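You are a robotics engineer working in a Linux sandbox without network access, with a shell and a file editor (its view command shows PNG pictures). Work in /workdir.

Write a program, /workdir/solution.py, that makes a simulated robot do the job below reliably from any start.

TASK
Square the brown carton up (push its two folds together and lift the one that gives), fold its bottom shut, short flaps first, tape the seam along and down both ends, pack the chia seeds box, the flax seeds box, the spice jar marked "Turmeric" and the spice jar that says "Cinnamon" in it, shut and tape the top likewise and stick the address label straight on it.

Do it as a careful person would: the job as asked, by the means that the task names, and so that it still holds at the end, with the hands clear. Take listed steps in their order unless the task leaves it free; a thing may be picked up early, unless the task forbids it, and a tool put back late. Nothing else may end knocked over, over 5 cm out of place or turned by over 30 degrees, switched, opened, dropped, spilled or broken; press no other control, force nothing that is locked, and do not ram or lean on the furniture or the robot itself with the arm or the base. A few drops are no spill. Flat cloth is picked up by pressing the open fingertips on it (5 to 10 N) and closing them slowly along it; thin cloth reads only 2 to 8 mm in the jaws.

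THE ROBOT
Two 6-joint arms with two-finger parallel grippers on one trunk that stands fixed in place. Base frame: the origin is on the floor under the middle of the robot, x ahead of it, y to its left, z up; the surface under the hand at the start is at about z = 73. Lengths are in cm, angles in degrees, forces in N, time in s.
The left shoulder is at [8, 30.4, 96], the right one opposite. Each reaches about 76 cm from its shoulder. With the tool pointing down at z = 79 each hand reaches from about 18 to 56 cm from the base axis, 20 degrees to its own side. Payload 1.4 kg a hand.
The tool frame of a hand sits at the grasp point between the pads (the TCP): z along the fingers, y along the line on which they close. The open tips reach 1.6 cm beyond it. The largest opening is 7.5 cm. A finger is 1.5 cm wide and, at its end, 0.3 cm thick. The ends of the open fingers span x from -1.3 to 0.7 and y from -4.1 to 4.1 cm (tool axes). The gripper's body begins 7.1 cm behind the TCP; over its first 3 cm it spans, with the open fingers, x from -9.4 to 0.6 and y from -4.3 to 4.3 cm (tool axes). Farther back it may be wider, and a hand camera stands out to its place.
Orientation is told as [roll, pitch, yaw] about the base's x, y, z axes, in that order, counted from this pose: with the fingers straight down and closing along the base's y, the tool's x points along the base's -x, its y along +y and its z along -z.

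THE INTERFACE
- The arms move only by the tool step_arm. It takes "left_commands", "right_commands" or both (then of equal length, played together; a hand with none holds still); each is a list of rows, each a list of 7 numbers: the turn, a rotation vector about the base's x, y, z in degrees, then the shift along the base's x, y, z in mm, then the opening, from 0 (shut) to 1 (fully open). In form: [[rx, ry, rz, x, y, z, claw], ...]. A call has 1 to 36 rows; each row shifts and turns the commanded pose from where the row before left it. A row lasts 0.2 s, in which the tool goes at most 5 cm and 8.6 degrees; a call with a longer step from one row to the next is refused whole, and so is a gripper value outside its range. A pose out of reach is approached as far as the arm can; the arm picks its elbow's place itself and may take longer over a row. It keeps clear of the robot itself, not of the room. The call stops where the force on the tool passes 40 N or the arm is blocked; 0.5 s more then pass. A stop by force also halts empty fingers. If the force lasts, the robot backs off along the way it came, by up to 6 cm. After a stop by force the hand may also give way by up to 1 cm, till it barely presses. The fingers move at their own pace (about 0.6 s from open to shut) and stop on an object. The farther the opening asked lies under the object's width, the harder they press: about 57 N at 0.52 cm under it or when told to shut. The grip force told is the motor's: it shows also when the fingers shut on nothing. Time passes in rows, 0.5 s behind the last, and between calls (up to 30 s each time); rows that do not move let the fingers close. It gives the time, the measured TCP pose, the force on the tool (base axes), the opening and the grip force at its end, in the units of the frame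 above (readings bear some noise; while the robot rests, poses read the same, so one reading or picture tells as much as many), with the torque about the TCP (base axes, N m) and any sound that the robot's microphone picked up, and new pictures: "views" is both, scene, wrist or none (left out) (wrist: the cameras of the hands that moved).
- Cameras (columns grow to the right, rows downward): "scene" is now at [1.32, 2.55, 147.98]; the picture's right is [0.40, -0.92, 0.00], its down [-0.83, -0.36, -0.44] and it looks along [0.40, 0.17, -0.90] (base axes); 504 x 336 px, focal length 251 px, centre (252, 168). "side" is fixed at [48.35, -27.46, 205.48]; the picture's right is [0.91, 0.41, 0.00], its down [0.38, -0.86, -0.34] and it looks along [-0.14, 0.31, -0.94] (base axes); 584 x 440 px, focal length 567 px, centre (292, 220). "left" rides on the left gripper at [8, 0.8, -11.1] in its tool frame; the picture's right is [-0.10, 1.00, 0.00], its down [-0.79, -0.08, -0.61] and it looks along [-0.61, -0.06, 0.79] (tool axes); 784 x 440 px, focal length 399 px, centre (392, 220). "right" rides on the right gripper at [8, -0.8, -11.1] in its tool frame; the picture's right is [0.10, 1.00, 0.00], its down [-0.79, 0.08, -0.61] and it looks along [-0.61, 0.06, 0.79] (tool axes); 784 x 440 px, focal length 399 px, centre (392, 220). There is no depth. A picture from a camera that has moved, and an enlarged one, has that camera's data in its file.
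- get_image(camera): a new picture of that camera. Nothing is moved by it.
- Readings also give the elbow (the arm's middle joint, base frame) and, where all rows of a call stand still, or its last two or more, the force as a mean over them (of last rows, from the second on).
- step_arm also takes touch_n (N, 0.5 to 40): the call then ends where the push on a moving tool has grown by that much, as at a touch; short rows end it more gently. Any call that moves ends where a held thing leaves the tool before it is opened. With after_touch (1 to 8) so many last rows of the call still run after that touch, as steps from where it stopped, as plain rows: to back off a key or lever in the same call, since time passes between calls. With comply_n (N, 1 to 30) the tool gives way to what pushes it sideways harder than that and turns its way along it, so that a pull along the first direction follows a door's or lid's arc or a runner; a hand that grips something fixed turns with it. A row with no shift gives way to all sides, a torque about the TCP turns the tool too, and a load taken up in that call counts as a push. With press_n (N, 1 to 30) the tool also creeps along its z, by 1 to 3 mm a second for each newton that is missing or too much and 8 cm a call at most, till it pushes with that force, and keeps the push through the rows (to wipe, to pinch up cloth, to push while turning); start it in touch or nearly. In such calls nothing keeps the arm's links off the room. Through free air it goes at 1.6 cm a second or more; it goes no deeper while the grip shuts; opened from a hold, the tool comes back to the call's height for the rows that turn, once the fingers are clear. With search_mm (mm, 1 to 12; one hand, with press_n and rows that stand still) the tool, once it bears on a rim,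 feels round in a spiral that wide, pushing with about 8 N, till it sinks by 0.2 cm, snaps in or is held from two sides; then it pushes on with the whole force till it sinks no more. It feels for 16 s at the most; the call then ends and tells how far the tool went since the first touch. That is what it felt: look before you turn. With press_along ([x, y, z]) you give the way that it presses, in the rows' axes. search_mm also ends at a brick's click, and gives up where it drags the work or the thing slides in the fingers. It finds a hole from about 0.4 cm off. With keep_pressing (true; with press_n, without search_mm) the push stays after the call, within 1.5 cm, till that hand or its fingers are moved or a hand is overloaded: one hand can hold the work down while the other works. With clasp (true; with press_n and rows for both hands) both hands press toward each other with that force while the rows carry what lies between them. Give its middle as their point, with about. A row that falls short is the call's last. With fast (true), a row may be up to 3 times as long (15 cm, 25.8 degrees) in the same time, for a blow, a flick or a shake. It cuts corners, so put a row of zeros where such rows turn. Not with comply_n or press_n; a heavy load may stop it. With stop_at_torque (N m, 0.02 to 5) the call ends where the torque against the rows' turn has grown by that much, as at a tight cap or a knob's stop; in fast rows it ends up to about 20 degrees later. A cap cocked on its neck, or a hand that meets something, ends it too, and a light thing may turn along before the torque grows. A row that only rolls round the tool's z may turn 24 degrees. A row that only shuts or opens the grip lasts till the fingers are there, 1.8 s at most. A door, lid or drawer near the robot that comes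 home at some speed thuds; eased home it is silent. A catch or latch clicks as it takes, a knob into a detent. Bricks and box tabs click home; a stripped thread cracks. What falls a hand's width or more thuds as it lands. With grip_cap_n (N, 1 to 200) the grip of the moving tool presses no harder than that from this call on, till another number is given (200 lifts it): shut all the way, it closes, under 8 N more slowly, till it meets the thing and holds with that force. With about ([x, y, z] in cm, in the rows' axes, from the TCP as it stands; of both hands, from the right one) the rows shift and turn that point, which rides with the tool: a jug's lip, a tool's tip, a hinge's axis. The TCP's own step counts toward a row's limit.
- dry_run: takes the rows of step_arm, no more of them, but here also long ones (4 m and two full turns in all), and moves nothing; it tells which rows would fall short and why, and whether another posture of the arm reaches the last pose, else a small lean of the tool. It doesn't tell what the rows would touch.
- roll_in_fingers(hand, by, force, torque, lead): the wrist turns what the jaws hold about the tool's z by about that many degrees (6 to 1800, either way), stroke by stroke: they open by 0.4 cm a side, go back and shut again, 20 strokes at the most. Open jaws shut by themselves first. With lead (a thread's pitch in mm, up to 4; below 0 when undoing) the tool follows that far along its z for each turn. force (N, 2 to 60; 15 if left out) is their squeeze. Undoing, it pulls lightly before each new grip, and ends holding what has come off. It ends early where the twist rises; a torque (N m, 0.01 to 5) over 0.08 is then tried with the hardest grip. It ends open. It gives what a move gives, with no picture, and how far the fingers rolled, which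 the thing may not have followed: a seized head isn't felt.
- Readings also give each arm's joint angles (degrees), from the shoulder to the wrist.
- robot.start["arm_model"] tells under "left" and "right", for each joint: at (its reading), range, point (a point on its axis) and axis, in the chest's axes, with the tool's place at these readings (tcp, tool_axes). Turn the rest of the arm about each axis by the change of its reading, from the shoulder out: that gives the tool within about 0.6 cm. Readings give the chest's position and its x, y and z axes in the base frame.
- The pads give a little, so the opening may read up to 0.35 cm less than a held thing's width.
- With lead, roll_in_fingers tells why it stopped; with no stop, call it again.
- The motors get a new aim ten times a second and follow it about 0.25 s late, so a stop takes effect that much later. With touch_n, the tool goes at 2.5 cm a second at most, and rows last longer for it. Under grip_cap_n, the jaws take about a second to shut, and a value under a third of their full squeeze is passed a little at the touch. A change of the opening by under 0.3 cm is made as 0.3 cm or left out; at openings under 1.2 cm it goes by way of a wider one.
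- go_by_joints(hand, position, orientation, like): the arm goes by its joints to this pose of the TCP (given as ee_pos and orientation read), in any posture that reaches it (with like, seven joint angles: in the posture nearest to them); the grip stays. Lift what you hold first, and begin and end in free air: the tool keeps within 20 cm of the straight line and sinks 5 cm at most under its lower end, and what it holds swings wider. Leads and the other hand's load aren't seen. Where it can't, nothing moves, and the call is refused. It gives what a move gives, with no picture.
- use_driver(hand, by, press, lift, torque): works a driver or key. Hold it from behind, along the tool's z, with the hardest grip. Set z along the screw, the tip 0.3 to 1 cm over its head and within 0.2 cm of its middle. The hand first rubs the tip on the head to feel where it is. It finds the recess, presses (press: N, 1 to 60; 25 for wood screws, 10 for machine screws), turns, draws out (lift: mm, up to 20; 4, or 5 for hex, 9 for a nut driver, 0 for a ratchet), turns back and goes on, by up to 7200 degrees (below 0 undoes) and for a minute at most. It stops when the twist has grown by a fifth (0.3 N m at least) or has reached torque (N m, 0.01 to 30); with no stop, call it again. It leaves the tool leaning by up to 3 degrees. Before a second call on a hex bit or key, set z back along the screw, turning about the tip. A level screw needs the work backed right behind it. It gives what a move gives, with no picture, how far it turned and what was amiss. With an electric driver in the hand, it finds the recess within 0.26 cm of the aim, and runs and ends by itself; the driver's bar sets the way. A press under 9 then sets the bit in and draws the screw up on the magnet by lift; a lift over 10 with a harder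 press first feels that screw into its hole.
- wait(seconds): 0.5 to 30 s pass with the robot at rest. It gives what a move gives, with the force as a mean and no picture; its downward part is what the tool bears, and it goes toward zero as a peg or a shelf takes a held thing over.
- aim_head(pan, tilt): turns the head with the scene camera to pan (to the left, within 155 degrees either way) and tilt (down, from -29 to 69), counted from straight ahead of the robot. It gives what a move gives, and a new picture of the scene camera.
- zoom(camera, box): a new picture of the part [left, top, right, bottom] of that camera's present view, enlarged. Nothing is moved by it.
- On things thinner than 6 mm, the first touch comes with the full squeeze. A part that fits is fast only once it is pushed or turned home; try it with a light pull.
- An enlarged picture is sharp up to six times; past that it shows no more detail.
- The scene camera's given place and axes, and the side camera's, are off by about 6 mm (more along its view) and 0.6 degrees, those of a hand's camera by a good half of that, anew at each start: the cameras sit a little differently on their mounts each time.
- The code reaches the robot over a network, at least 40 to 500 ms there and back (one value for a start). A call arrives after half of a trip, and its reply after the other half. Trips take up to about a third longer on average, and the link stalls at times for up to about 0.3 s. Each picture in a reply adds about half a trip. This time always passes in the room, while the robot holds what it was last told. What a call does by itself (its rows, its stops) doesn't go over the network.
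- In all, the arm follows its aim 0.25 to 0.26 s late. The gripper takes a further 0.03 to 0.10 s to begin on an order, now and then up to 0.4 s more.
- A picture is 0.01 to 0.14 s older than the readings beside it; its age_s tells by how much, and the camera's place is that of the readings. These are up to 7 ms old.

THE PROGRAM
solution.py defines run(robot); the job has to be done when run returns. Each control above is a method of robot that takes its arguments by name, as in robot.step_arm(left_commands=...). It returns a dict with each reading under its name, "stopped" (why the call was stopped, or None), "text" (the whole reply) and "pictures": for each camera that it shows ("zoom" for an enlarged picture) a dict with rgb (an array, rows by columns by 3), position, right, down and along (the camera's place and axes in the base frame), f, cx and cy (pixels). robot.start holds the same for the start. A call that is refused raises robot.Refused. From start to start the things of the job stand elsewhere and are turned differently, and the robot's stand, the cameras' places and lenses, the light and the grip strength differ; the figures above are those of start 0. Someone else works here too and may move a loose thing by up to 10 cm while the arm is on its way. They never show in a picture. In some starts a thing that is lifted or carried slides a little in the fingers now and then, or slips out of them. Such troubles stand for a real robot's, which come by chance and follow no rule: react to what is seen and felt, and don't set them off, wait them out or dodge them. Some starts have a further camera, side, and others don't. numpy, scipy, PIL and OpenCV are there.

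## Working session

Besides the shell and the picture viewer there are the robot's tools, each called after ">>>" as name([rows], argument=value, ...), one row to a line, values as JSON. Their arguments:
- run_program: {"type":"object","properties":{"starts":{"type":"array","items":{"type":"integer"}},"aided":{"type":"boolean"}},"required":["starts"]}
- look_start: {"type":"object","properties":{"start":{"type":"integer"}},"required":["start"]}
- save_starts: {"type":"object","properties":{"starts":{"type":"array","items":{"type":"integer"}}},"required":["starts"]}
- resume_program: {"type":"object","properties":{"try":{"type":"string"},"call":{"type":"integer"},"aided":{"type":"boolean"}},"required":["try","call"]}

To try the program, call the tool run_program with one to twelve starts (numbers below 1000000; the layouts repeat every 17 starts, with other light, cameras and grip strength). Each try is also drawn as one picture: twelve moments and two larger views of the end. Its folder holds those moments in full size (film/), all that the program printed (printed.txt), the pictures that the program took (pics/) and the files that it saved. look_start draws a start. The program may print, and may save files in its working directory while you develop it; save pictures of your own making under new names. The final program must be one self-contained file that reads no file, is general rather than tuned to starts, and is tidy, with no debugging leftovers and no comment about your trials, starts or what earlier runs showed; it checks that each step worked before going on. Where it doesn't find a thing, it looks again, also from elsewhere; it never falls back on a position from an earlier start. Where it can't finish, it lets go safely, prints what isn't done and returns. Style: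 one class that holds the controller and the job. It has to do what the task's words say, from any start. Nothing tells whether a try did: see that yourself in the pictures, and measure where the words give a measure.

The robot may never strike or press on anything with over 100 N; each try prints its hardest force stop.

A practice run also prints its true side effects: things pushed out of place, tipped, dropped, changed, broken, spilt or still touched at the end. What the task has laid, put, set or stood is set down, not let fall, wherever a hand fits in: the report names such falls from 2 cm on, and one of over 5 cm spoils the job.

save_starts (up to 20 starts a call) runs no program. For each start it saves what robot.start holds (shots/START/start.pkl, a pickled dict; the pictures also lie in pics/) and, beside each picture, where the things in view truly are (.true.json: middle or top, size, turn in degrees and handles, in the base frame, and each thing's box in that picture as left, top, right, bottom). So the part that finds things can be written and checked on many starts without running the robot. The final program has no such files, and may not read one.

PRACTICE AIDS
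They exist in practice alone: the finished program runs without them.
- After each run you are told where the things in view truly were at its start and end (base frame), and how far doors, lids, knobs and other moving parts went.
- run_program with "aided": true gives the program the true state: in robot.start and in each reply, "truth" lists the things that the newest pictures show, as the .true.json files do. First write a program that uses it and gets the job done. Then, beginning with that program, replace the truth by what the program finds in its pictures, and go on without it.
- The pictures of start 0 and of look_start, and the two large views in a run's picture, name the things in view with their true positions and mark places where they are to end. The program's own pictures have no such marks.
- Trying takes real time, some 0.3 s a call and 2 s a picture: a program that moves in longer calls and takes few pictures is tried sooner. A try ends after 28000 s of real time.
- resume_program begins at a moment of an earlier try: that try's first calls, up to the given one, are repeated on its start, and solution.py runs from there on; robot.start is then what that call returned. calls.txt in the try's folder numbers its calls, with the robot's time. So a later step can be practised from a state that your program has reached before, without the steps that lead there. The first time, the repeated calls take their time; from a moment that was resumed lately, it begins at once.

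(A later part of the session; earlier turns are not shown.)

>>> run_program(starts=[249,250,251,252,253,254,255,256,257,258,259,260])

```text
start 249: the program ran to its end; ended at 1828 s after 683 calls; force stops 0; side effects: none; picture: runs/143_start249/film.png
truly, at the start (base frame, cm): brown carton middle [41.4, -8.6, 73.2], turned -72.0 degrees; chia seeds box middle [46.1, 31.5, 77.2], turned -137.0 degrees; brown carton inside top [37.4, -9.9, 79.8], turned -72.0 degrees; flax seeds box middle [37.8, 24.7, 77.2], turned -146.0 degrees; spice jar middle [40.5, 37.9, 77.0], turned -131.0 degrees; spice jar middle [32.4, 31.3, 77.0], turned -149.0 degrees; address label middle [48.4, 20.4, 81.0], turned -141.0 degrees; lid middle [32.4, 31.3, 79.9], turned -149.0 degrees; brown carton left bottom flap middle [33.2, -8.5, 73.8], turned to 0.0 degrees (shut 90.0, open 0.0); brown carton front bottom flap middle [33.6, -11.0, 73.2], turned to 0.0 degrees (shut 90.0, open 0.0); lid middle [40.5, 37.9, 79.9], turned -131.0 degrees; brown carton left wall middle [40.6, -6.2, 73.8], turned to 2.0 degrees (shut 90.0, open 0.0); parcel parts tray middle [44.6, 25.1, 73.4], turned -141.0 degrees; brown carton back bottom flap middle [37.5, -23.4, 74.0], turned to 0.0 degrees (shut 90.0, open 0.0); brown carton left top flap middle [48.0, -3.8, 73.8], turned to 0.0 degrees (shut 90.0, open 0.0); brown carton front top flap middle [49.1, -6.1, 73.2], turned to 0.0 degrees (shut 90.0, open 0.0)
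truly, at the end (base frame, cm): chia seeds box middle [50.9, -20.3, 77.4], turned -139.0 degrees; brown carton inside top [46.8, -19.1, 73.8], turned -49.0 degrees; flax seeds box middle [46.6, -15.6, 77.4], turned -140.0 degrees; spice jar middle [46.6, -23.7, 77.2], turned -100.0 degrees; spice jar middle [42.6, -19.1, 77.2], turned -120.0 degrees; address label middle [48.8, -17.0, 83.0], turned -139.0 degrees; red tape gun middle [44.5, -46.4, 76.4], turned 2.0 degrees; parcel fittings tray middle [44.4, -46.3, 73.4], turned -88.0 degrees; brown carton back wall middle [41.9, -23.6, 78.0], turned to 90.7 degrees (shut 90.0, open 0.0); brown carton back top flap middle [44.4, -21.5, 82.8], turned to 90.2 degrees (shut 90.0, open 0.0)
truly, parts that move: brown carton left bottom flap turns from 90 (shut) to 0 (open) degrees: 0 at the start, -0.3 to 108.4 on the way, 89.6 at the end; brown carton front bottom flap turns from 90 (shut) to 0 (open) degrees: 0 at the start, -0.1 to 90.4 on the way, 90 at the end; brown carton left wall turns from 90 (shut) to 0 (open) degrees: 2 at the start, 2 to 135 on the way, 89.3 at the end; brown carton back bottom flap turns from 90 (shut) to 0 (open) degrees: 0 at the start, -13 to 90.4 on the way, 90 at the end; brown carton left top flap turns from 90 (shut) to 0 (open) degrees: 0 at the start, 0 to 100.1 on the way, 89.9 at the end; brown carton front top flap turns from 90 (shut) to 0 (open) degrees: 0 at the start, -11.4 to 90.4 on the way, 90.2 at the end; brown carton back wall turns from 90 (shut) to 0 (open) degrees: 178 at the start, 45 to 178 on the way, 90.7 at the end; brown carton back top flap turns from 90 (shut) to 0 (open) degrees: 0 at the start, -5.2 to 90.4 on the way, 90.2 at the end
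The carton is packed, taped and labelled.

start 250: the program ran to its end; ended at 1578 s after 597 calls; force stops 0; side effects: none; picture: runs/143_start250/film.png
truly, at the start (base frame, cm): brown carton middle [40.8, -10.3, 73.2], turned 5.0 degrees; chia seeds box middle [40.4, 27.9, 77.2], turned -20.0 degrees; brown carton inside top [41.2, -14.5, 79.8], turned 5.0 degrees; flax seeds box middle [50.2, 23.5, 77.2], turned -29.0 degrees; spice jar middle [37.2, 20.0, 77.0], turned -14.0 degrees; spice jar middle [46.8, 15.8, 77.0], turned -32.0 degrees; address label middle [49.3, 35.0, 81.0], turned -24.0 degrees; lid middle [37.2, 20.0, 79.9], turned -14.0 degrees; brown carton left wall middle [38.3, -10.5, 73.8], turned to 2.0 degrees (shut 90.0, open 0.0); brown carton left top flap middle [37.7, -2.8, 73.8], turned to 0.0 degrees (shut 90.0, open 0.0); brown carton left bottom flap middle [39.0, -18.3, 73.8], turned to 0.0 degrees (shut 90.0, open 0.0); lid middle [46.8, 15.8, 79.9], turned -32.0 degrees; brown carton front top flap middle [40.1, -2.2, 73.2], turned to 0.0 degrees (shut 90.0, open 0.0); brown carton front bottom flap middle [41.5, -18.4, 73.2], turned to 0.0 degrees (shut 90.0, open 0.0); parcel parts tray middle [46.8, 29.4, 73.4], turned -24.0 degrees; brown carton back wall middle [53.8, -9.2, 74.0], turned to 178.0 degrees (shut 90.0, open 0.0)
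truly, at the end (base frame, cm): chia seeds box middle [51.9, -20.0, 77.4], turned 40.0 degrees; brown carton inside top [47.7, -18.9, 73.8], turned -50.0 degrees; flax seeds box middle [47.4, -15.1, 77.4], turned 39.0 degrees; spice jar middle [47.5, -23.8, 77.2], turned 42.0 degrees; spice jar middle [43.1, -18.8, 77.2], turned 11.0 degrees; address label middle [49.7, -16.7, 83.0], turned -141.0 degrees; red tape gun middle [42.9, -46.9, 76.4], turned 3.0 degrees; parcel fittings tray middle [43.0, -47.3, 73.4], turned -87.0 degrees; label feeder middle [50.8, 38.4, 77.2], turned -24.0 degrees; brown carton back wall middle [42.6, -23.3, 78.0], turned to 90.4 degrees (shut 90.0, open 0.0); parcel parts tray middle [46.8, 29.4, 73.4], turned -24.0 degrees
truly, parts that move: brown carton left wall turns from 90 (shut) to 0 (open) degrees: 2 at the start, 2 to 135 on the way, 89.6 at the end; brown carton left top flap turns from 90 (shut) to 0 (open) degrees: 0 at the start, 0 to 100.1 on the way, 89.9 at the end; brown carton left bottom flap turns from 90 (shut) to 0 (open) degrees: 0 at the start, 0 to 104.5 on the way, 89.6 at the end; brown carton front top flap turns from 90 (shut) to 0 (open) degrees: 0 at the start, -10.6 to 90.4 on the way, 90.2 at the end; brown carton front bottom flap turns from 90 (shut) to 0 (open) degrees: 0 at the start, 0 to 90.4 on the way, 90 at the end; brown carton back wall turns from 90 (shut) to 0 (open) degrees: 178 at the start, 45 to 178 on the way, 90.4 at the end; brown carton back top flap turns from 90 (shut) to 0 (open) degrees: 0 at the start, 0 to 90.4 on the way, 90.2 at the end; brown carton back bottom flap turns from 90 (shut) to 0 (open) degrees: 0 at the start, -12.2 to 90.4 on the way, 90 at the end
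The carton is packed, taped and labelled.

start 251: the program ran to its end; ended at 1618 s after 581 calls; force stops 0; side effects: none; picture: runs/143_start251/film.png
truly, at the start (base frame, cm): brown carton middle [51.3, -6.9, 73.2], turned -70.0 degrees; chia seeds box middle [55.8, 38.9, 77.2], turned -172.0 degrees; brown carton inside top [47.3, -8.3, 79.8], turned -70.0 degrees; flax seeds box middle [45.1, 38.1, 77.2], turned 179.0 degrees; spice jar middle [55.0, 47.3, 77.0], turned -166.0 degrees; spice jar middle [44.5, 46.6, 77.0], turned 176.0 degrees; address label middle [51.3, 28.4, 81.0], turned -176.0 degrees; brown carton left bottom flap middle [43.1, -7.1, 73.8], turned to 0.0 degrees (shut 90.0, open 0.0); brown carton front bottom flap middle [43.6, -9.6, 73.2], turned to 0.0 degrees (shut 90.0, open 0.0); brown carton left wall middle [50.4, -4.5, 73.8], turned to 2.0 degrees (shut 90.0, open 0.0); lid middle [44.5, 46.6, 79.9], turned 176.0 degrees; brown carton back bottom flap middle [48.0, -21.8, 74.0], turned to 0.0 degrees (shut 90.0, open 0.0); brown carton left top flap middle [57.7, -1.9, 73.8], turned to 0.0 degrees (shut 90.0, open 0.0); label feeder middle [51.6, 24.6, 77.2], turned -176.0 degrees; brown carton front top flap middle [58.9, -4.1, 73.2], turned to 0.0 degrees (shut 90.0, open 0.0); brown carton back wall middle [55.6, -19.1, 74.0], turned to 178.0 degrees (shut 90.0, open 0.0)
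truly, at the end (base frame, cm): brown carton middle [52.3, -13.7, 78.0], turned -48.0 degrees; chia seeds box middle [51.0, -19.0, 77.4], turned -138.0 degrees; brown carton inside top [47.4, -18.2, 73.8], turned -48.0 degrees; flax seeds box middle [47.2, -14.1, 77.4], turned -138.0 degrees; spice jar middle [47.1, -22.8, 77.2], turned 105.0 degrees; spice jar middle [42.8, -18.0, 77.2], turned 176.0 degrees; address label middle [49.1, -16.0, 83.0], turned -137.0 degrees; red tape gun middle [49.2, -45.1, 76.4], turned 5.0 degrees; parcel fittings tray middle [49.3, -45.1, 73.4], turned -86.0 degrees; brown carton back wall middle [42.5, -22.7, 78.0], turned to 90.4 degrees (shut 90.0, open 0.0)
truly, parts that move: brown carton left bottom flap turns from 90 (shut) to 0 (open) degrees: 0 at the start, -0.5 to 108.9 on the way, 89.6 at the end; brown carton front bottom flap turns from 90 (shut) to 0 (open) degrees: 0 at the start, -1.5 to 90.4 on the way, 90 at the end; brown carton left wall turns from 90 (shut) to 0 (open) degrees: 2 at the start, 2 to 135 on the way, 89.6 at the end; brown carton back bottom flap turns from 90 (shut) to 0 (open) degrees: 0 at the start, -12.8 to 90.4 on the way, 90 at the end; brown carton left top flap turns from 90 (shut) to 0 (open) degrees: 0 at the start, 0 to 99.9 on the way, 89.9 at the end; brown carton front top flap turns from 90 (shut) to 0 (open) degrees: 0 at the start, -11.1 to 90.4 on the way, 90.2 at the end; brown carton back wall turns from 90 (shut) to 0 (open) degrees: 178 at the start, 45 to 178 on the way, 90.4 at the end; brown carton right bottom flap turns from 90 (shut) to 0 (open) degrees: -0 at the start, -1 to 108.4 on the way, 89.6 at the end
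The carton is packed, taped and labelled.

start 252: the program ran to its end; ended at 1638 s after 590 calls; force stops 0; side effects: none; picture: runs/143_start252/film.png
truly, at the start (base frame, cm): brown carton middle [39.9, -26.1, 73.2], turned -88.0 degrees; chia seeds box middle [42.0, 12.3, 77.2], turned -93.0 degrees; brown carton inside top [35.7, -26.2, 79.9], turned -88.0 degrees; flax seeds box middle [40.7, 1.6, 77.2], turned -102.0 degrees; spice jar middle [33.5, 13.1, 77.0], turned -87.0 degrees; spice jar middle [32.2, 2.7, 77.0], turned -105.0 degrees; address label middle [51.4, 5.8, 81.0], turned -97.0 degrees; brown carton left bottom flap middle [32.1, -23.8, 73.8], turned to 0.0 degrees (shut 90.0, open 0.0); brown carton front bottom flap middle [31.8, -26.3, 73.2], turned to -0.0 degrees (shut 90.0, open 0.0); brown carton left wall middle [39.8, -23.6, 73.8], turned to 2.0 degrees (shut 90.0, open 0.0); brown carton left top flap middle [47.6, -23.3, 73.8], turned to 0.0 degrees (shut 90.0, open 0.0); brown carton front top flap middle [48.1, -25.8, 73.2], turned to -0.0 degrees (shut 90.0, open 0.0); brown carton back bottom flap middle [32.2, -39.3, 74.0], turned to 0.0 degrees (shut 90.0, open 0.0); lid middle [32.2, 2.7, 79.9], turned -105.0 degrees; brown carton back wall middle [40.3, -39.1, 74.0], turned to 178.0 degrees (shut 90.0, open 0.0); brown carton back top flap middle [48.5, -38.8, 74.0], turned to 0.0 degrees (shut 90.0, open 0.0)
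truly, at the end (base frame, cm): chia seeds box middle [50.1, -21.0, 77.4], turned -142.0 degrees; brown carton inside top [45.9, -20.3, 73.8], turned -51.0 degrees; flax seeds box middle [45.7, -16.7, 77.4], turned 38.0 degrees; spice jar middle [45.3, -25.2, 77.2], turned -18.0 degrees; spice jar middle [41.3, -19.7, 77.2], turned -112.0 degrees; address label middle [47.7, -18.0, 83.0], turned -141.0 degrees; red tape gun middle [43.0, -61.6, 76.4], turned 1.0 degrees; parcel fittings tray middle [43.2, -61.9, 73.4], turned -89.0 degrees; brown carton back wall middle [40.8, -24.5, 78.0], turned to 90.2 degrees (shut 90.0, open 0.0); brown carton back top flap middle [43.4, -22.4, 82.8], turned to 90.2 degrees (shut 90.0, open 0.0); lid middle [45.3, -25.2, 80.2], turned -18.0 degrees
truly, parts that move: brown carton left bottom flap turns from 90 (shut) to 0 (open) degrees: 0 at the start, 0 to 110.7 on the way, 89.6 at the end; brown carton front bottom flap turns from 90 (shut) to 0 (open) degrees: -0 at the start, -0.1 to 90.4 on the way, 90 at the end; brown carton left wall turns from 90 (shut) to 0 (open) degrees: 2 at the start, 2 to 135 on the way, 89.8 at the end; brown carton left top flap turns from 90 (shut) to 0 (open) degrees: 0 at the start, 0 to 99.9 on the way, 89.9 at the end; brown carton front top flap turns from 90 (shut) to 0 (open) degrees: -0 at the start, -13 to 90.4 on the way, 90.2 at the end; brown carton back bottom flap turns from 90 (shut) to 0 (open) degrees: 0 at the start, -13.6 to 90.4 on the way, 90 at the end; brown carton back wall turns from 90 (shut) to 0 (open) degrees: 178 at the start, 45 to 178 on the way, 90.2 at the end; brown carton back top flap turns from 90 (shut) to 0 (open) degrees: 0 at the start, 0 to 90.4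 on the way, 90.2 at the end
The carton is packed, taped and labelled.

start 253: the program ran to its end; ended at 1801 s after 617 calls; force stops 0; side effects: none; picture: runs/143_start253/film.png
truly, at the start (base frame, cm): brown carton middle [51.7, -17.8, 73.2], turned -101.0 degrees; chia seeds box middle [50.8, 9.1, 77.2], turned 46.0 degrees; brown carton inside top [47.6, -17.0, 79.8], turned -101.0 degrees; flax seeds box middle [58.8, 16.2, 77.2], turned 37.0 degrees; spice jar middle [56.6, 2.9, 77.0], turned 52.0 degrees; spice jar middle [64.4, 9.9, 77.0], turned 34.0 degrees; address label middle [47.9, 20.1, 81.0], turned 42.0 degrees; label feeder middle [45.4, 23.0, 77.2], turned 42.0 degrees; brown carton left bottom flap middle [44.6, -13.9, 73.8], turned to 0.0 degrees (shut 90.0, open 0.0); brown carton front bottom flap middle [43.7, -16.3, 73.2], turned to 0.0 degrees (shut 90.0, open 0.0); parcel parts tray middle [52.0, 15.6, 73.4], turned 42.0 degrees; brown carton back bottom flap middle [41.2, -29.0, 74.0], turned to 0.0 degrees (shut 90.0, open 0.0); lid middle [56.6, 2.9, 79.9], turned 52.0 degrees; brown carton left wall middle [52.2, -15.4, 73.8], turned to 2.0 degrees (shut 90.0, open 0.0); brown carton right bottom flap middle [41.1, -31.6, 73.4], turned to -0.0 degrees (shut 90.0, open 0.0); brown carton back wall middle [49.2, -30.6, 74.0], turned to 178.0 degrees (shut 90.0, open 0.0)
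truly, at the end (base frame, cm): chia seeds box middle [50.2, -20.0, 77.4], turned -140.0 degrees; brown carton inside top [46.5, -19.1, 73.8], turned -50.0 degrees; flax seeds box middle [46.4, -15.4, 77.4], turned 40.0 degrees; spice jar middle [45.8, -23.6, 77.2], turned -13.0 degrees; spice jar middle [41.6, -18.5, 77.2], turned -77.0 degrees; address label middle [43.4, -20.1, 83.0], turned 40.0 degrees; parcel fittings tray middle [53.3, -56.9, 73.4], turned -88.0 degrees; red tape gun middle [53.2, -56.4, 76.4], turned 3.0 degrees; brown carton back wall middle [41.4, -23.4, 78.0], turned to 90.5 degrees (shut 90.0, open 0.0); brown carton back top flap middle [43.9, -21.3, 82.8], turned to 90.2 degrees (shut 90.0, open 0.0); lid middle [45.8, -23.6, 80.2], turned -13.0 degrees
truly, parts that move: brown carton left bottom flap turns from 90 (shut) to 0 (open) degrees: 0 at the start, -0.1 to 110.9 on the way, 89.6 at the end; brown carton front bottom flap turns from 90 (shut) to 0 (open) degrees: 0 at the start, -2 to 90.4 on the way, 90 at the end; brown carton back bottom flap turns from 90 (shut) to 0 (open) degrees: 0 at the start, -12.9 to 90.4 on the way, 90 at the end; brown carton left wall turns from 90 (shut) to 0 (open) degrees: 2 at the start, 2 to 135 on the way, 89.5 at the end; brown carton right bottom flap turns from 90 (shut) to 0 (open) degrees: -0 at the start, -2.4 to 103.9 on the way, 89.6 at the end; brown carton back wall turns from 90 (shut) to 0 (open) degrees: 178 at the start, 45 to 178 on the way, 90.5 at the end; brown carton left top flap turns from 90 (shut) to 0 (open) degrees: 0 at the start, 0 to 99.9 on the way, 89.9 at the end; brown carton front top flap turns from 90 (shut) to 0 (open) degrees: 0 at the start, -9.2 to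 90.4 on the way, 90.2 at the end
The carton is packed, taped and labelled.

start 254: the program ran to its end; ended at 1783 s after 614 calls; force stops 0; side effects: none; picture: runs/143_start254/film.png
truly, at the start (base frame, cm): brown carton middle [45.8, -10.5, 73.2], turned -88.0 degrees; chia seeds box middle [38.1, 24.2, 77.2], turned -19.0 degrees; brown carton inside top [41.5, -10.6, 79.8], turned -88.0 degrees; flax seeds box middle [47.9, 20.0, 77.2], turned -28.0 degrees; spice jar middle [34.9, 16.4, 77.0], turned -13.0 degrees; spice jar middle [44.5, 12.2, 77.0], turned -31.0 degrees; address label middle [46.9, 31.4, 81.0], turned -23.0 degrees; lid middle [34.9, 16.4, 79.9], turned -13.0 degrees; lid middle [44.5, 12.2, 79.9], turned -31.0 degrees; parcel parts tray middle [44.5, 25.8, 73.4], turned -23.0 degrees; label feeder middle [48.4, 34.9, 77.2], turned -23.0 degrees; brown carton left bottom flap middle [37.9, -8.2, 73.8], turned to 0.0 degrees (shut 90.0, open 0.0); brown carton front bottom flap middle [37.6, -10.7, 73.2], turned to 0.0 degrees (shut 90.0, open 0.0); brown carton back bottom flap middle [38.0, -23.7, 74.0], turned to 0.0 degrees (shut 90.0, open 0.0); brown carton left wall middle [45.7, -7.9, 73.8], turned to 2.0 degrees (shut 90.0, open 0.0); brown carton back wall middle [46.2, -23.4, 74.0], turned to 178.0 degrees (shut 90.0, open 0.0)
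truly, at the end (base frame, cm): chia seeds box middle [50.7, -19.6, 77.4], turned 42.0 degrees; brown carton inside top [46.7, -18.7, 73.8], turned -48.0 degrees; flax seeds box middle [46.3, -14.7, 77.4], turned 42.0 degrees; spice jar middle [46.6, -23.6, 77.2], turned 56.0 degrees; spice jar middle [42.3, -18.6, 77.2], turned 40.0 degrees; address label middle [48.8, -16.3, 83.0], turned -139.0 degrees; red tape gun middle [44.6, -46.6, 76.4], turned -8.0 degrees; parcel fittings tray middle [44.3, -46.9, 73.4], turned -98.0 degrees; label feeder middle [48.4, 34.9, 77.2], turned -23.0 degrees; brown carton back wall middle [41.8, -23.2, 78.0], turned to 90.3 degrees (shut 90.0, open 0.0); brown carton back top flap middle [44.3, -21.0, 82.8], turned to 90.2 degrees (shut 90.0, open 0.0)
truly, parts that move: brown carton left bottom flap turns from 90 (shut) to 0 (open) degrees: 0 at the start, 0 to 106.8 on the way, 89.6 at the end; brown carton front bottom flap turns from 90 (shut) to 0 (open) degrees: 0 at the start, -0.5 to 90.4 on the way, 90 at the end; brown carton back bottom flap turns from 90 (shut) to 0 (open) degrees: 0 at the start, -13.6 to 90.4 on the way, 90 at the end; brown carton left wall turns from 90 (shut) to 0 (open) degrees: 2 at the start, 2 to 91.8 on the way, 89.7 at the end; brown carton back wall turns from 90 (shut) to 0 (open) degrees: 178 at the start, 45 to 178 on the way, 90.3 at the end; brown carton left top flap turns from 90 (shut) to 0 (open) degrees: 0 at the start, 0 to 100.1 on the way, 89.9 at the end; brown carton front top flap turns from 90 (shut) to 0 (open) degrees: 0 at the start, -10.2 to 90.4 on the way, 90.2 at the end; brown carton right bottom flap turns from 90 (shut) to 0 (open) degrees: -0 at the start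, -1.1 to 104.2 on the way, 89.6 at the end
The carton is packed, taped and labelled.

start 255: the program ran to its end; ended at 1670 s after 584 calls; force stops 0; side effects: none; picture: runs/143_start255/film.png
truly, at the start (base frame, cm): brown carton middle [33.4, -1.2, 73.2], turned -84.0 degrees; chia seeds box middle [35.5, 38.8, 77.2], turned -134.0 degrees; brown carton inside top [29.2, -1.6, 79.8], turned -84.0 degrees; flax seeds box middle [27.5, 31.7, 77.2], turned -143.0 degrees; spice jar middle [29.7, 45.1, 77.0], turned -128.0 degrees; spice jar middle [21.9, 38.1, 77.0], turned -146.0 degrees; address label middle [38.4, 27.8, 81.0], turned -138.0 degrees; lid middle [29.7, 45.1, 79.9], turned -128.0 degrees; lid middle [21.9, 38.1, 79.9], turned -146.0 degrees; brown carton left bottom flap middle [25.4, 0.6, 73.8], turned to 0.0 degrees (shut 90.0, open 0.0); brown carton left wall middle [33.1, 1.3, 73.8], turned to 2.0 degrees (shut 90.0, open 0.0); brown carton front bottom flap middle [25.3, -2.0, 73.2], turned to 0.0 degrees (shut 90.0, open 0.0); parcel parts tray middle [34.3, 32.4, 73.4], turned -138.0 degrees; brown carton left top flap middle [40.8, 2.1, 73.8], turned to 0.0 degrees (shut 90.0, open 0.0); brown carton front top flap middle [41.5, -0.4, 73.2], turned to 0.0 degrees (shut 90.0, open 0.0); label feeder middle [40.9, 25.0, 77.2], turned -138.0 degrees
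truly, at the end (base frame, cm): chia seeds box middle [51.8, -18.6, 77.4], turned -142.0 degrees; brown carton inside top [47.7, -17.4, 73.8], turned -50.0 degrees; flax seeds box middle [47.7, -13.6, 77.4], turned -142.0 degrees; spice jar middle [47.8, -22.2, 77.2], turned -118.0 degrees; spice jar middle [43.4, -17.0, 77.2], turned -103.0 degrees; address label middle [50.3, -15.1, 83.0], turned -140.0 degrees; red tape gun middle [32.4, -42.6, 76.4], turned 1.0 degrees; parcel fittings tray middle [33.0, -42.7, 73.4], turned -89.0 degrees; parcel parts tray middle [34.3, 32.4, 73.4], turned -138.0 degrees; label feeder middle [40.9, 25.0, 77.2], turned -138.0 degrees
truly, parts that move: brown carton left bottom flap turns from 90 (shut) to 0 (open) degrees: 0 at the start, -0.9 to 110.2 on the way, 89.6 at the end; brown carton left wall turns from 90 (shut) to 0 (open) degrees: 2 at the start, 2 to 91.7 on the way, 89.5 at the end; brown carton front bottom flap turns from 90 (shut) to 0 (open) degrees: 0 at the start, -1.5 to 90.4 on the way, 90 at the end; brown carton left top flap turns from 90 (shut) to 0 (open) degrees: 0 at the start, 0 to 100.2 on the way, 89.9 at the end; brown carton front top flap turns from 90 (shut) to 0 (open) degrees: 0 at the start, -14.3 to 90.4 on the way, 90.2 at the end; brown carton back bottom flap turns from 90 (shut) to 0 (open) degrees: 0 at the start, -14.2 to 90.4 on the way, 90 at the end; brown carton back wall turns from 90 (shut) to 0 (open) degrees: 178 at the start, 45 to 178 on the way, 90.5 at the end; brown carton back top flap turns from 90 (shut) to 0 (open) degrees: 0 at the start, -1.2 to 90.4 on the way, 90.2 at the end
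The carton is packed, taped and labelled.

start 256: the program ran to its end; ended at 1556 s after 601 calls; force stops 0; side effects: none; picture: runs/143_start256/film.png
truly, at the start (base frame, cm): brown carton middle [40.9, -8.2, 73.2], turned -102.0 degrees; chia seeds box middle [47.4, 16.6, 77.2], turned 97.0 degrees; brown carton inside top [36.8, -7.4, 79.8], turned -102.0 degrees; flax seeds box middle [46.8, 27.3, 77.2], turned 88.0 degrees; spice jar middle [55.9, 17.3, 77.0], turned 103.0 degrees; spice jar middle [55.3, 27.8, 77.0], turned 85.0 degrees; address label middle [37.0, 21.3, 81.0], turned 93.0 degrees; label feeder middle [33.2, 21.0, 77.2], turned 93.0 degrees; brown carton left bottom flap middle [33.8, -4.2, 73.8], turned to 0.0 degrees (shut 90.0, open 0.0); brown carton front bottom flap middle [32.9, -6.6, 73.2], turned to 0.0 degrees (shut 90.0, open 0.0); parcel parts tray middle [43.1, 21.6, 73.4], turned 93.0 degrees; brown carton left wall middle [41.4, -5.8, 73.8], turned to 2.0 degrees (shut 90.0, open 0.0); lid middle [55.9, 17.3, 79.9], turned 103.0 degrees; lid middle [55.3, 27.8, 79.9], turned 85.0 degrees; brown carton back bottom flap middle [30.3, -19.3, 74.0], turned to 0.0 degrees (shut 90.0, open 0.0); brown carton back wall middle [38.3, -21.0, 74.0], turned to 178.0 degrees (shut 90.0, open 0.0)
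truly, at the end (base frame, cm): brown carton middle [51.0, -14.8, 78.0], turned -48.0 degrees; chia seeds box middle [50.2, -19.9, 77.4], turned -140.0 degrees; brown carton inside top [46.0, -19.2, 73.8], turned -48.0 degrees; flax seeds box middle [45.7, -15.3, 77.4], turned -138.0 degrees; spice jar middle [45.5, -23.8, 77.2], turned 25.0 degrees; spice jar middle [41.7, -19.0, 77.2], turned -139.0 degrees; address label middle [48.6, -17.3, 83.0], turned 43.0 degrees; parcel fittings tray middle [44.3, -49.3, 73.4], turned -79.0 degrees; red tape gun middle [45.0, -49.6, 76.4], turned 10.0 degrees; label feeder middle [33.2, 21.1, 77.2], turned 93.0 degrees; brown carton back wall middle [41.0, -23.7, 78.0], turned to 90.3 degrees (shut 90.0, open 0.0); brown carton back top flap middle [43.5, -21.5, 82.8], turned to 90.2 degrees (shut 90.0, open 0.0); lid middle [45.5, -23.8, 80.2], turned 25.0 degrees
truly, parts that move: brown carton left bottom flap turns from 90 (shut) to 0 (open) degrees: 0 at the start, 0 to 109.6 on the way, 89.6 at the end; brown carton front bottom flap turns from 90 (shut) to 0 (open) degrees: 0 at the start, -0.5 to 90.4 on the way, 90 at the end; brown carton left wall turns from 90 (shut) to 0 (open) degrees: 2 at the start, 2 to 91.7 on the way, 89.7 at the end; brown carton back bottom flap turns from 90 (shut) to 0 (open) degrees: 0 at the start, -12.4 to 90.4 on the way, 90 at the end; brown carton back wall turns from 90 (shut) to 0 (open) degrees: 178 at the start, 45 to 178 on the way, 90.3 at the end; brown carton left top flap turns from 90 (shut) to 0 (open) degrees: 0 at the start, 0 to 99.9 on the way, 89.9 at the end; brown carton front top flap turns from 90 (shut) to 0 (open) degrees: 0 at the start, -10.5 to 90.4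 on the way, 90.2 at the end; brown carton back top flap turns from 90 (shut) to 0 (open) degrees: 0 at the start, -1.1 to 90.4 on the way, 90.2 at the end
The carton is packed, taped and labelled.

start 257: the program ran to its end; ended at 1915 s after 636 calls; force stops 0; side effects: none; picture: runs/143_start257/film.png
truly, at the start (base frame, cm): brown carton middle [40.4, -9.9, 73.2], turned -94.0 degrees; chia seeds box middle [32.5, 17.2, 77.2], turned 21.0 degrees; brown carton inside top [36.2, -9.7, 79.8], turned -94.0 degrees; flax seeds box middle [42.7, 20.4, 77.2], turned 12.0 degrees; spice jar middle [35.2, 9.1, 77.0], turned 27.0 degrees; spice jar middle [45.2, 12.2, 77.0], turned 9.0 degrees; address label middle [34.5, 28.4, 81.0], turned 17.0 degrees; lid middle [35.2, 9.1, 79.9], turned 27.0 degrees; lid middle [45.2, 12.2, 79.9], turned 9.0 degrees; label feeder middle [33.3, 32.0, 77.2], turned 17.0 degrees; brown carton left bottom flap middle [32.8, -6.9, 73.8], turned to 0.0 degrees (shut 90.0, open 0.0); parcel parts tray middle [36.3, 22.6, 73.4], turned 17.0 degrees; brown carton front bottom flap middle [32.2, -9.4, 73.2], turned to 0.0 degrees (shut 90.0, open 0.0); brown carton left wall middle [40.5, -7.4, 73.8], turned to 2.0 degrees (shut 90.0, open 0.0); brown carton back bottom flap middle [31.4, -22.4, 74.0], turned to 0.0 degrees (shut 90.0, open 0.0); brown carton back wall middle [39.5, -22.9, 74.0], turned to 178.0 degrees (shut 90.0, open 0.0)
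truly, at the end (base frame, cm): chia seeds box middle [50.2, -19.6, 77.4], turned -139.0 degrees; brown carton inside top [46.1, -18.7, 73.8], turned -48.0 degrees; flax seeds box middle [45.7, -15.0, 77.4], turned 41.0 degrees; spice jar middle [46.1, -23.4, 77.2], turned 24.0 degrees; spice jar middle [41.5, -18.6, 77.2], turned 81.0 degrees; address label middle [47.9, -16.6, 83.0], turned -137.0 degrees; red tape gun middle [38.2, -45.3, 76.4], turned -3.0 degrees; parcel fittings tray middle [37.9, -45.6, 73.4], turned -93.0 degrees; label feeder middle [33.3, 32.0, 77.2], turned 17.0 degrees; brown carton back wall middle [41.2, -23.2, 78.0], turned to 90.3 degrees (shut 90.0, open 0.0); brown carton back top flap middle [43.7, -21.0, 82.8], turned to 90.2 degrees (shut 90.0, open 0.0); parcel parts tray middle [36.3, 22.6, 73.4], turned 17.0 degrees; lid middle [46.1, -23.3, 80.2], turned 24.0 degrees
truly, parts that move: brown carton left bottom flap turns from 90 (shut) to 0 (open) degrees: 0 at the start, 0 to 110.6 on the way, 89.6 at the end; brown carton front bottom flap turns from 90 (shut) to 0 (open) degrees: 0 at the start, -0.9 to 90.4 on the way, 90 at the end; brown carton left wall turns from 90 (shut) to 0 (open) degrees: 2 at the start, 2 to 91.8 on the way, 89.7 at the end; brown carton back bottom flap turns from 90 (shut) to 0 (open) degrees: 0 at the start, -13.9 to 90.4 on the way, 90 at the end; brown carton back wall turns from 90 (shut) to 0 (open) degrees: 178 at the start, 45 to 178 on the way, 90.3 at the end; brown carton left top flap turns from 90 (shut) to 0 (open) degrees: 0 at the start, 0 to 100.1 on the way, 89.9 at the end; brown carton front top flap turns from 90 (shut) to 0 (open) degrees: 0 at the start, -12.4 to 90.4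 on the way, 90.2 at the end; brown carton back top flap turns from 90 (shut) to 0 (open) degrees: 0 at the start, -2.1 to 90.4 on the way, 90.2 at the end
The carton is packed, taped and labelled.

start 258: the program ran to its end; ended at 1854 s after 617 calls; force stops 0; side effects: none; picture: runs/143_start258/film.png
truly, at the start (base frame, cm): brown carton middle [47.2, -14.4, 73.2], turned -86.0 degrees; chia seeds box middle [43.1, 16.8, 77.2], turned -76.0 degrees; brown carton inside top [43.0, -14.6, 79.8], turned -86.0 degrees; flax seeds box middle [45.0, 6.3, 77.2], turned -85.0 degrees; spice jar middle [34.7, 15.1, 77.0], turned -70.0 degrees; spice jar middle [36.6, 4.7, 77.0], turned -88.0 degrees; address label middle [53.9, 13.5, 81.0], turned -80.0 degrees; lid middle [36.6, 4.7, 79.9], turned -88.0 degrees; brown carton left bottom flap middle [39.3, -12.3, 73.8], turned to 0.0 degrees (shut 90.0, open 0.0); brown carton front bottom flap middle [39.1, -14.9, 73.2], turned to 0.0 degrees (shut 90.0, open 0.0); brown carton left wall middle [47.1, -11.9, 73.8], turned to 2.0 degrees (shut 90.0, open 0.0); brown carton back bottom flap middle [39.9, -27.8, 74.0], turned to 0.0 degrees (shut 90.0, open 0.0); lid middle [34.7, 15.1, 79.9], turned -70.0 degrees; brown carton back wall middle [48.0, -27.3, 74.0], turned to 178.0 degrees (shut 90.0, open 0.0); brown carton left top flap middle [54.8, -11.4, 73.8], turned to 0.0 degrees (shut 90.0, open 0.0); brown carton front top flap middle [55.3, -13.9, 73.2], turned to 0.0 degrees (shut 90.0, open 0.0)
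truly, at the end (base frame, cm): chia seeds box middle [50.7, -20.6, 77.4], turned 39.0 degrees; brown carton inside top [46.7, -19.3, 73.8], turned -49.0 degrees; flax seeds box middle [46.4, -15.4, 77.4], turned 41.0 degrees; spice jar middle [46.2, -24.1, 77.2], turned -29.0 degrees; spice jar middle [41.9, -18.8, 77.2], turned -59.0 degrees; address label middle [48.6, -17.1, 83.0], turned -140.0 degrees; red tape gun middle [48.3, -49.7, 76.4], turned 0.0 degrees; parcel fittings tray middle [48.9, -50.4, 73.4], turned -89.0 degrees; brown carton back wall middle [41.7, -23.7, 78.0], turned to 90.5 degrees (shut 90.0, open 0.0); brown carton back top flap middle [44.2, -21.5, 82.8], turned to 90.2 degrees (shut 90.0, open 0.0)
truly, parts that move: brown carton left bottom flap turns from 90 (shut) to 0 (open) degrees: 0 at the start, -1 to 106 on the way, 89.6 at the end; brown carton front bottom flap turns from 90 (shut) to 0 (open) degrees: 0 at the start, -4 to 90.4 on the way, 90 at the end; brown carton left wall turns from 90 (shut) to 0 (open) degrees: 2 at the start, 2 to 132 on the way, 89.5 at the end; brown carton back bottom flap turns from 90 (shut) to 0 (open) degrees: 0 at the start, -12.8 to 90.4 on the way, 90 at the end; brown carton back wall turns from 90 (shut) to 0 (open) degrees: 178 at the start, 48 to 178 on the way, 90.5 at the end; brown carton left top flap turns from 90 (shut) to 0 (open) degrees: 0 at the start, 0 to 100 on the way, 89.9 at the end; brown carton front top flap turns from 90 (shut) to 0 (open) degrees: 0 at the start, -10.8 to 90.4 on the way, 90.2 at the end; brown carton right bottom flap turns from 90 (shut) to 0 (open) degrees: -0 at the start, -1.2 to 107.8 on the way, 89.6 at the end
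The carton is packed, taped and labelled.

start 259: the program ran to its end; ended at 1624 s after 608 calls; force stops 0; side effects: none; picture: runs/143_start259/film.png
truly, at the start (base frame, cm): brown carton middle [51.7, -6.3, 73.2], turned -82.0 degrees; chia seeds box middle [52.4, 25.7, 77.2], turned -93.0 degrees; brown carton inside top [47.5, -6.9, 79.8], turned -82.0 degrees; flax seeds box middle [51.0, 15.1, 77.2], turned -102.0 degrees; spice jar middle [44.0, 26.6, 77.0], turned -87.0 degrees; spice jar middle [42.6, 16.2, 77.0], turned -105.0 degrees; address label middle [61.8, 19.2, 81.0], turned -97.0 degrees; brown carton left bottom flap middle [43.7, -4.9, 73.8], turned to 0.0 degrees (shut 90.0, open 0.0); brown carton front bottom flap middle [43.7, -7.5, 73.2], turned to 0.0 degrees (shut 90.0, open 0.0); lid middle [42.6, 16.2, 79.9], turned -105.0 degrees; brown carton back bottom flap middle [45.5, -20.3, 74.0], turned to 0.0 degrees (shut 90.0, open 0.0); brown carton left wall middle [51.4, -3.8, 73.8], turned to 2.0 degrees (shut 90.0, open 0.0); brown carton right bottom flap middle [46.2, -22.8, 73.4], turned to -0.0 degrees (shut 90.0, open 0.0); lid middle [44.0, 26.6, 79.9], turned -87.0 degrees; brown carton back wall middle [53.5, -19.2, 74.0], turned to 178.0 degrees (shut 90.0, open 0.0); brown carton left top flap middle [59.0, -2.8, 73.8], turned to 0.0 degrees (shut 90.0, open 0.0)
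truly, at the end (base frame, cm): chia seeds box middle [50.9, -19.9, 77.4], turned 41.0 degrees; brown carton inside top [47.0, -18.7, 73.8], turned -48.0 degrees; flax seeds box middle [46.5, -14.8, 77.4], turned 42.0 degrees; spice jar middle [46.6, -23.6, 77.2], turned -78.0 degrees; spice jar middle [42.6, -18.5, 77.2], turned -49.0 degrees; address label middle [49.0, -16.4, 83.0], turned -138.0 degrees; brown carton back wall middle [42.1, -23.3, 78.0], turned to 90.5 degrees (shut 90.0, open 0.0); parcel fittings tray middle [54.4, -44.2, 73.4], turned -89.0 degrees; red tape gun middle [54.1, -43.4, 76.4], turned 1.0 degrees; brown carton back top flap middle [44.5, -21.1, 82.8], turned to 90.2 degrees (shut 90.0, open 0.0)
truly, parts that move: brown carton left bottom flap turns from 90 (shut) to 0 (open) degrees: 0 at the start, -0.4 to 105.2 on the way, 89.6 at the end; brown carton front bottom flap turns from 90 (shut) to 0 (open) degrees: 0 at the start, -1.3 to 90.4 on the way, 90 at the end; brown carton back bottom flap turns from 90 (shut) to 0 (open) degrees: 0 at the start, -13 to 90.4 on the way, 90 at the end; brown carton left wall turns from 90 (shut) to 0 (open) degrees: 2 at the start, 2 to 91.8 on the way, 89.5 at the end; brown carton right bottom flap turns from 90 (shut) to 0 (open) degrees: -0 at the start, -0.6 to 103.8 on the way, 89.8 at the end; brown carton back wall turns from 90 (shut) to 0 (open) degrees: 178 at the start, 45 to 178 on the way, 90.5 at the end; brown carton left top flap turns from 90 (shut) to 0 (open) degrees: 0 at the start, 0 to 99.9 on the way, 89.9 at the end; brown carton front top flap turns from 90 (shut) to 0 (open) degrees: 0 at the start, -10.6 to 90.4 on the way, 90.2 at the end
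The carton is packed, taped and labelled.

start 260: the program ran to its end; ended at 1709 s after 619 calls; force stops 0; side effects: none; picture: runs/143_start260/film.png
truly, at the start (base frame, cm): brown carton middle [34.4, -13.4, 73.2], turned -92.0 degrees; chia seeds box middle [36.9, 15.4, 77.2], turned -87.0 degrees; brown carton inside top [30.2, -13.3, 79.8], turned -92.0 degrees; flax seeds box middle [36.7, 4.7, 77.2], turned -96.0 degrees; spice jar middle [28.4, 15.4, 77.0], turned -81.0 degrees; spice jar middle [28.2, 4.9, 77.0], turned -99.0 degrees; address label middle [46.9, 10.0, 81.0], turned -91.0 degrees; lid middle [28.4, 15.4, 79.9], turned -81.0 degrees; lid middle [28.2, 4.9, 79.9], turned -99.0 degrees; brown carton left wall middle [34.5, -10.9, 73.8], turned to 2.0 degrees (shut 90.0, open 0.0); brown carton left bottom flap middle [26.7, -10.7, 73.8], turned to 0.0 degrees (shut 90.0, open 0.0); brown carton front bottom flap middle [26.3, -13.2, 73.2], turned to 0.0 degrees (shut 90.0, open 0.0); brown carton left top flap middle [42.2, -11.1, 73.8], turned to 0.0 degrees (shut 90.0, open 0.0); brown carton front top flap middle [42.5, -13.7, 73.2], turned to 0.0 degrees (shut 90.0, open 0.0); brown carton back wall middle [34.1, -26.4, 74.0], turned to 178.0 degrees (shut 90.0, open 0.0); brown carton back bottom flap middle [25.9, -26.2, 74.0], turned to 0.0 degrees (shut 90.0, open 0.0)
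truly, at the end (base frame, cm): brown carton middle [52.7, -15.0, 78.0], turned -50.0 degrees; chia seeds box middle [51.2, -20.2, 77.4], turned -140.0 degrees; flax seeds box middle [47.6, -15.3, 77.4], turned 41.0 degrees; spice jar middle [47.2, -24.2, 77.2], turned -101.0 degrees; spice jar middle [42.9, -18.5, 77.2], turned -130.0 degrees; address label middle [49.7, -17.3, 83.0], turned -139.0 degrees; red tape gun middle [39.5, -48.4, 76.4], turned -3.0 degrees; parcel fittings tray middle [39.4, -48.6, 73.4], turned -93.0 degrees; brown carton back wall middle [42.5, -23.7, 78.0], turned to 90.4 degrees (shut 90.0, open 0.0); brown carton back top flap middle [45.0, -21.6, 82.8], turned to 90.2 degrees (shut 90.0, open 0.0); lid middle [47.1, -24.2, 80.2], turned -101.0 degrees
truly, parts that move: brown carton left wall turns from 90 (shut) to 0 (open) degrees: 2 at the start, 2 to 135 on the way, 89.6 at the end; brown carton left bottom flap turns from 90 (shut) to 0 (open) degrees: 0 at the start, 0 to 107.4 on the way, 89.6 at the end; brown carton front bottom flap turns from 90 (shut) to 0 (open) degrees: 0 at the start, -0.1 to 90.4 on the way, 90 at the end; brown carton left top flap turns from 90 (shut) to 0 (open) degrees: 0 at the start, 0 to 99.9 on the way, 89.9 at the end; brown carton front top flap turns from 90 (shut) to 0 (open) degrees: 0 at the start, -8.4 to 90.4 on the way, 90.2 at the end; brown carton back wall turns from 90 (shut) to 0 (open) degrees: 178 at the start, 45 to 178 on the way, 90.4 at the end; brown carton back bottom flap turns from 90 (shut) to 0 (open) degrees: 0 at the start, -13 to 90.4 on the way, 90 at the end; brown carton back top flap turns from 90 (shut) to 0 (open) degrees: 0 at the start, 0 to 90.4 on the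 way, 90.2 at the end
The carton is packed, taped and labelled.
```

```bash
cd /workdir && cp -r src src_143; ls runs/143_start249; sed -n '250,254p' runs/143_start249/calls.txt | cut -c1-200; ls runs/143_start249/pics | wc -l; ls runs/143_start249/pics | grep png | tail -32 | tr '\n' ' '; grep -c . runs/143_start249/calls.txt; grep -n -i "go_by_joints\|stopped" runs/143_start*/calls.txt | cut -c1-170; grep -n "def pic" -A14 tools/data.py
```

```text
calls.txt
film
film.png
pics
printed.txt
solution.py
250 706.3 s step_arm
251 707.3 s step_arm
252 707.4 s zoom
253 709.1 s step_arm
254 711.8 s step_arm
302
533_zoom.png 534_zoom.png 537_left.png 538_zoom.png 557_zoom.png 560_left.png 561_zoom.png 580_zoom.png 584_zoom.png 591_zoom.png 596_zoom.png 605_zoom.png 613_zoom.png 625_zoom.png 631_zoom.png 641_zoom.png 642_zoom.png 645_zoom.png 651_zoom.png 659_zoom.png 688_zoom.png 689_zoom.png 693_right.png 698_left.png 699_zoom.png 706_zoom.png 719_zoom.png 720_zoom.png 731_zoom.png 732_zoom.png 735_zoom.png 745_zoom.png 683
runs/143_start249/calls.txt:443:443 1198.8 s go_by_joints
runs/143_start249/calls.txt:466:466 1244.3 s go_by_joints
runs/143_start250/calls.txt:256:256 696.9 s go_by_joints
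runs/143_start254/calls.txt:240:240 754.6 s go_by_joints
runs/143_start254/calls.txt:375:375 1119.4 s go_by_joints
runs/143_start260/calls.txt:354:354 1018.3 s go_by_joints
21:def pic(run, call):
22-    calls=[l.split()[-1] for l in open(f'runs/{run}/calls.txt')]
23-    Z_=sorted(int(f.split('/')[-1].split('_')[0]) for f in glob.glob(f'runs/{run}/pics/*_zoom.png'))
24-    zi=np.cumsum([c=='zoom' for c in calls])-1
25-    k=call-1; N=[]
26-    while calls[k]=='zoom': N.insert(0,Z_[zi[k]]); k-=1
27-    return mosaic(run,N)['rgb']
```

```bash
cd /workdir && cat > tools/tapes.py <<'EOF'
"""python3 tools/tapes.py RUN: per start the head's and the right hand's picture of both tapes and the last look at the label"""
import glob, sys, cv2, numpy as np
rows = []
for d in sorted(glob.glob(f'/workdir/runs/{sys.argv[1]}_start*')):
    P = sorted((int(f.split('/')[-1].split('_')[0]), f.split('_')[-1][:-4], f) for f in glob.glob(d + '/pics/*.png'))
    def orange(f):
        h = cv2.cvtColor(cv2.imread(f), cv2.COLOR_BGR2HSV); return ((h[..., 0] > 8) & (h[..., 0] < 22) & (h[..., 1] > 175)).mean()
    import json
    G = []
    for i, (n, cam, f) in enumerate(P):
        if cam == 'right' and n > 200 and P[i-1][1] == P[i-2][1] == 'zoom' and P[i-1][0] - P[i-2][0] == 1 and n - P[i-1][0] <= 5:
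            G.append(i)
    ims = []
    for i in [G[0], G[-1]] if G else []:
        a = np.vstack([cv2.imread(P[i-2][2]), cv2.imread(P[i-1][2])])
        ims += [cv2.resize(a, (128, 170), interpolation=cv2.INTER_AREA), cv2.resize(cv2.imread(P[i][2])[:, 90:-90], (232, 170), interpolation=cv2.INTER_AREA)]
    row = np.hstack(ims) if ims else np.zeros((170, 720, 3), np.uint8)
    cv2.putText(row, d.split('start')[1], (3, 16), 0, .55, (0, 255, 255), 2); rows.append(np.pad(row, ((2, 2), (6, 6), (0, 0))))
    stops = [l.split()[0] + '@' + l.split()[1] for l in open(d + '/calls.txt') if 'go_by_joints' in l]
    print(d.split('/')[-1], [P[i][0] for i in G], 'stops', stops)
if len(rows) % 2: rows.append(0 * rows[0])
cv2.imwrite('/workdir/view/a.png', np.vstack([np.hstack(rows[i:i+2]) for i in range(0, len(rows), 2)]))
EOF
python3 tools/tapes.py 143
```

```text
143_start249 [396, 693] stops ['443@1198.8', '466@1244.3']
143_start250 [370, 601] stops ['256@696.9']
143_start251 [337, 576, 621] stops []
143_start252 [345, 587] stops []
143_start253 [329, 625] stops []
143_start254 [365, 620] stops ['240@754.6', '375@1119.4']
143_start255 [330, 583, 627] stops []
143_start256 [327, 601] stops []
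143_start257 [476, 638] stops []
143_start258 [350, 440, 619] stops []
143_start259 [355, 612] stops []
143_start260 [366, 422, 470, 627] stops ['354@1018.3']
```

View /workdir/view/a.png

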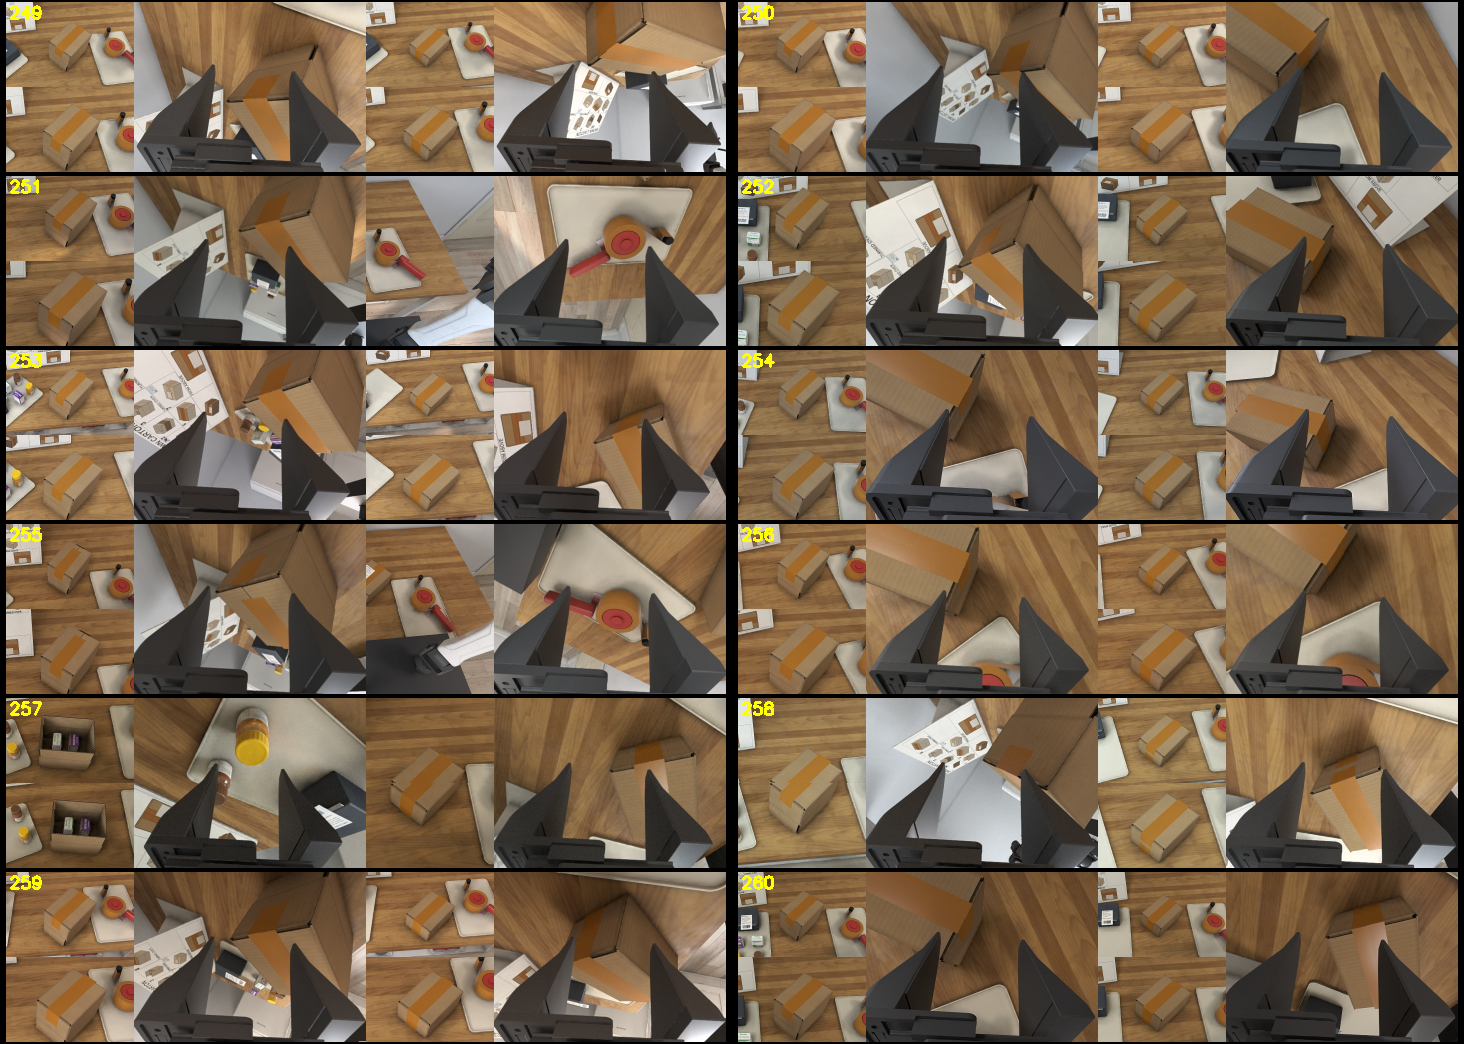

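```bash
cd /workdir && ls runs/143_start257/pics | grep "right.png" | tr '\n' ' '; cat > /tmp/v4.py <<'EOF'
import glob, cv2, numpy as np
def pics(s): return sorted((int(f.split('/')[-1].split('_')[0]), f.split('_')[-1][:-4], f) for f in glob.glob(f'/workdir/runs/143_start{s}/pics/*.png'))
def im(f,t):
    a=cv2.resize(cv2.imread(f),(250,160),interpolation=cv2.INTER_AREA); cv2.putText(a,t,(3,16),0,.5,(0,255,255),2); return a
r=[]
for s,n in ((251,576),(255,583),(257,None)):
    P=pics(s)
    if n is None: n=[p[0] for p in P if p[1]=='right' and 320<p[0]<400][-1]
    i=[p[0] for p in P].index(n); r+=[im(P[i-1][2],f'{s} head'),im(P[i][2],f'{s} {n}')]
cv2.imwrite('/workdir/view/a.png',np.hstack(r))
EOF
python3 /tmp/v4.py
```

```text
000_right.png 036_right.png 039_right.png 042_right.png 044_right.png 047_right.png 051_right.png 053_right.png 056_right.png 379_right.png 476_right.png 638_right.png 
```

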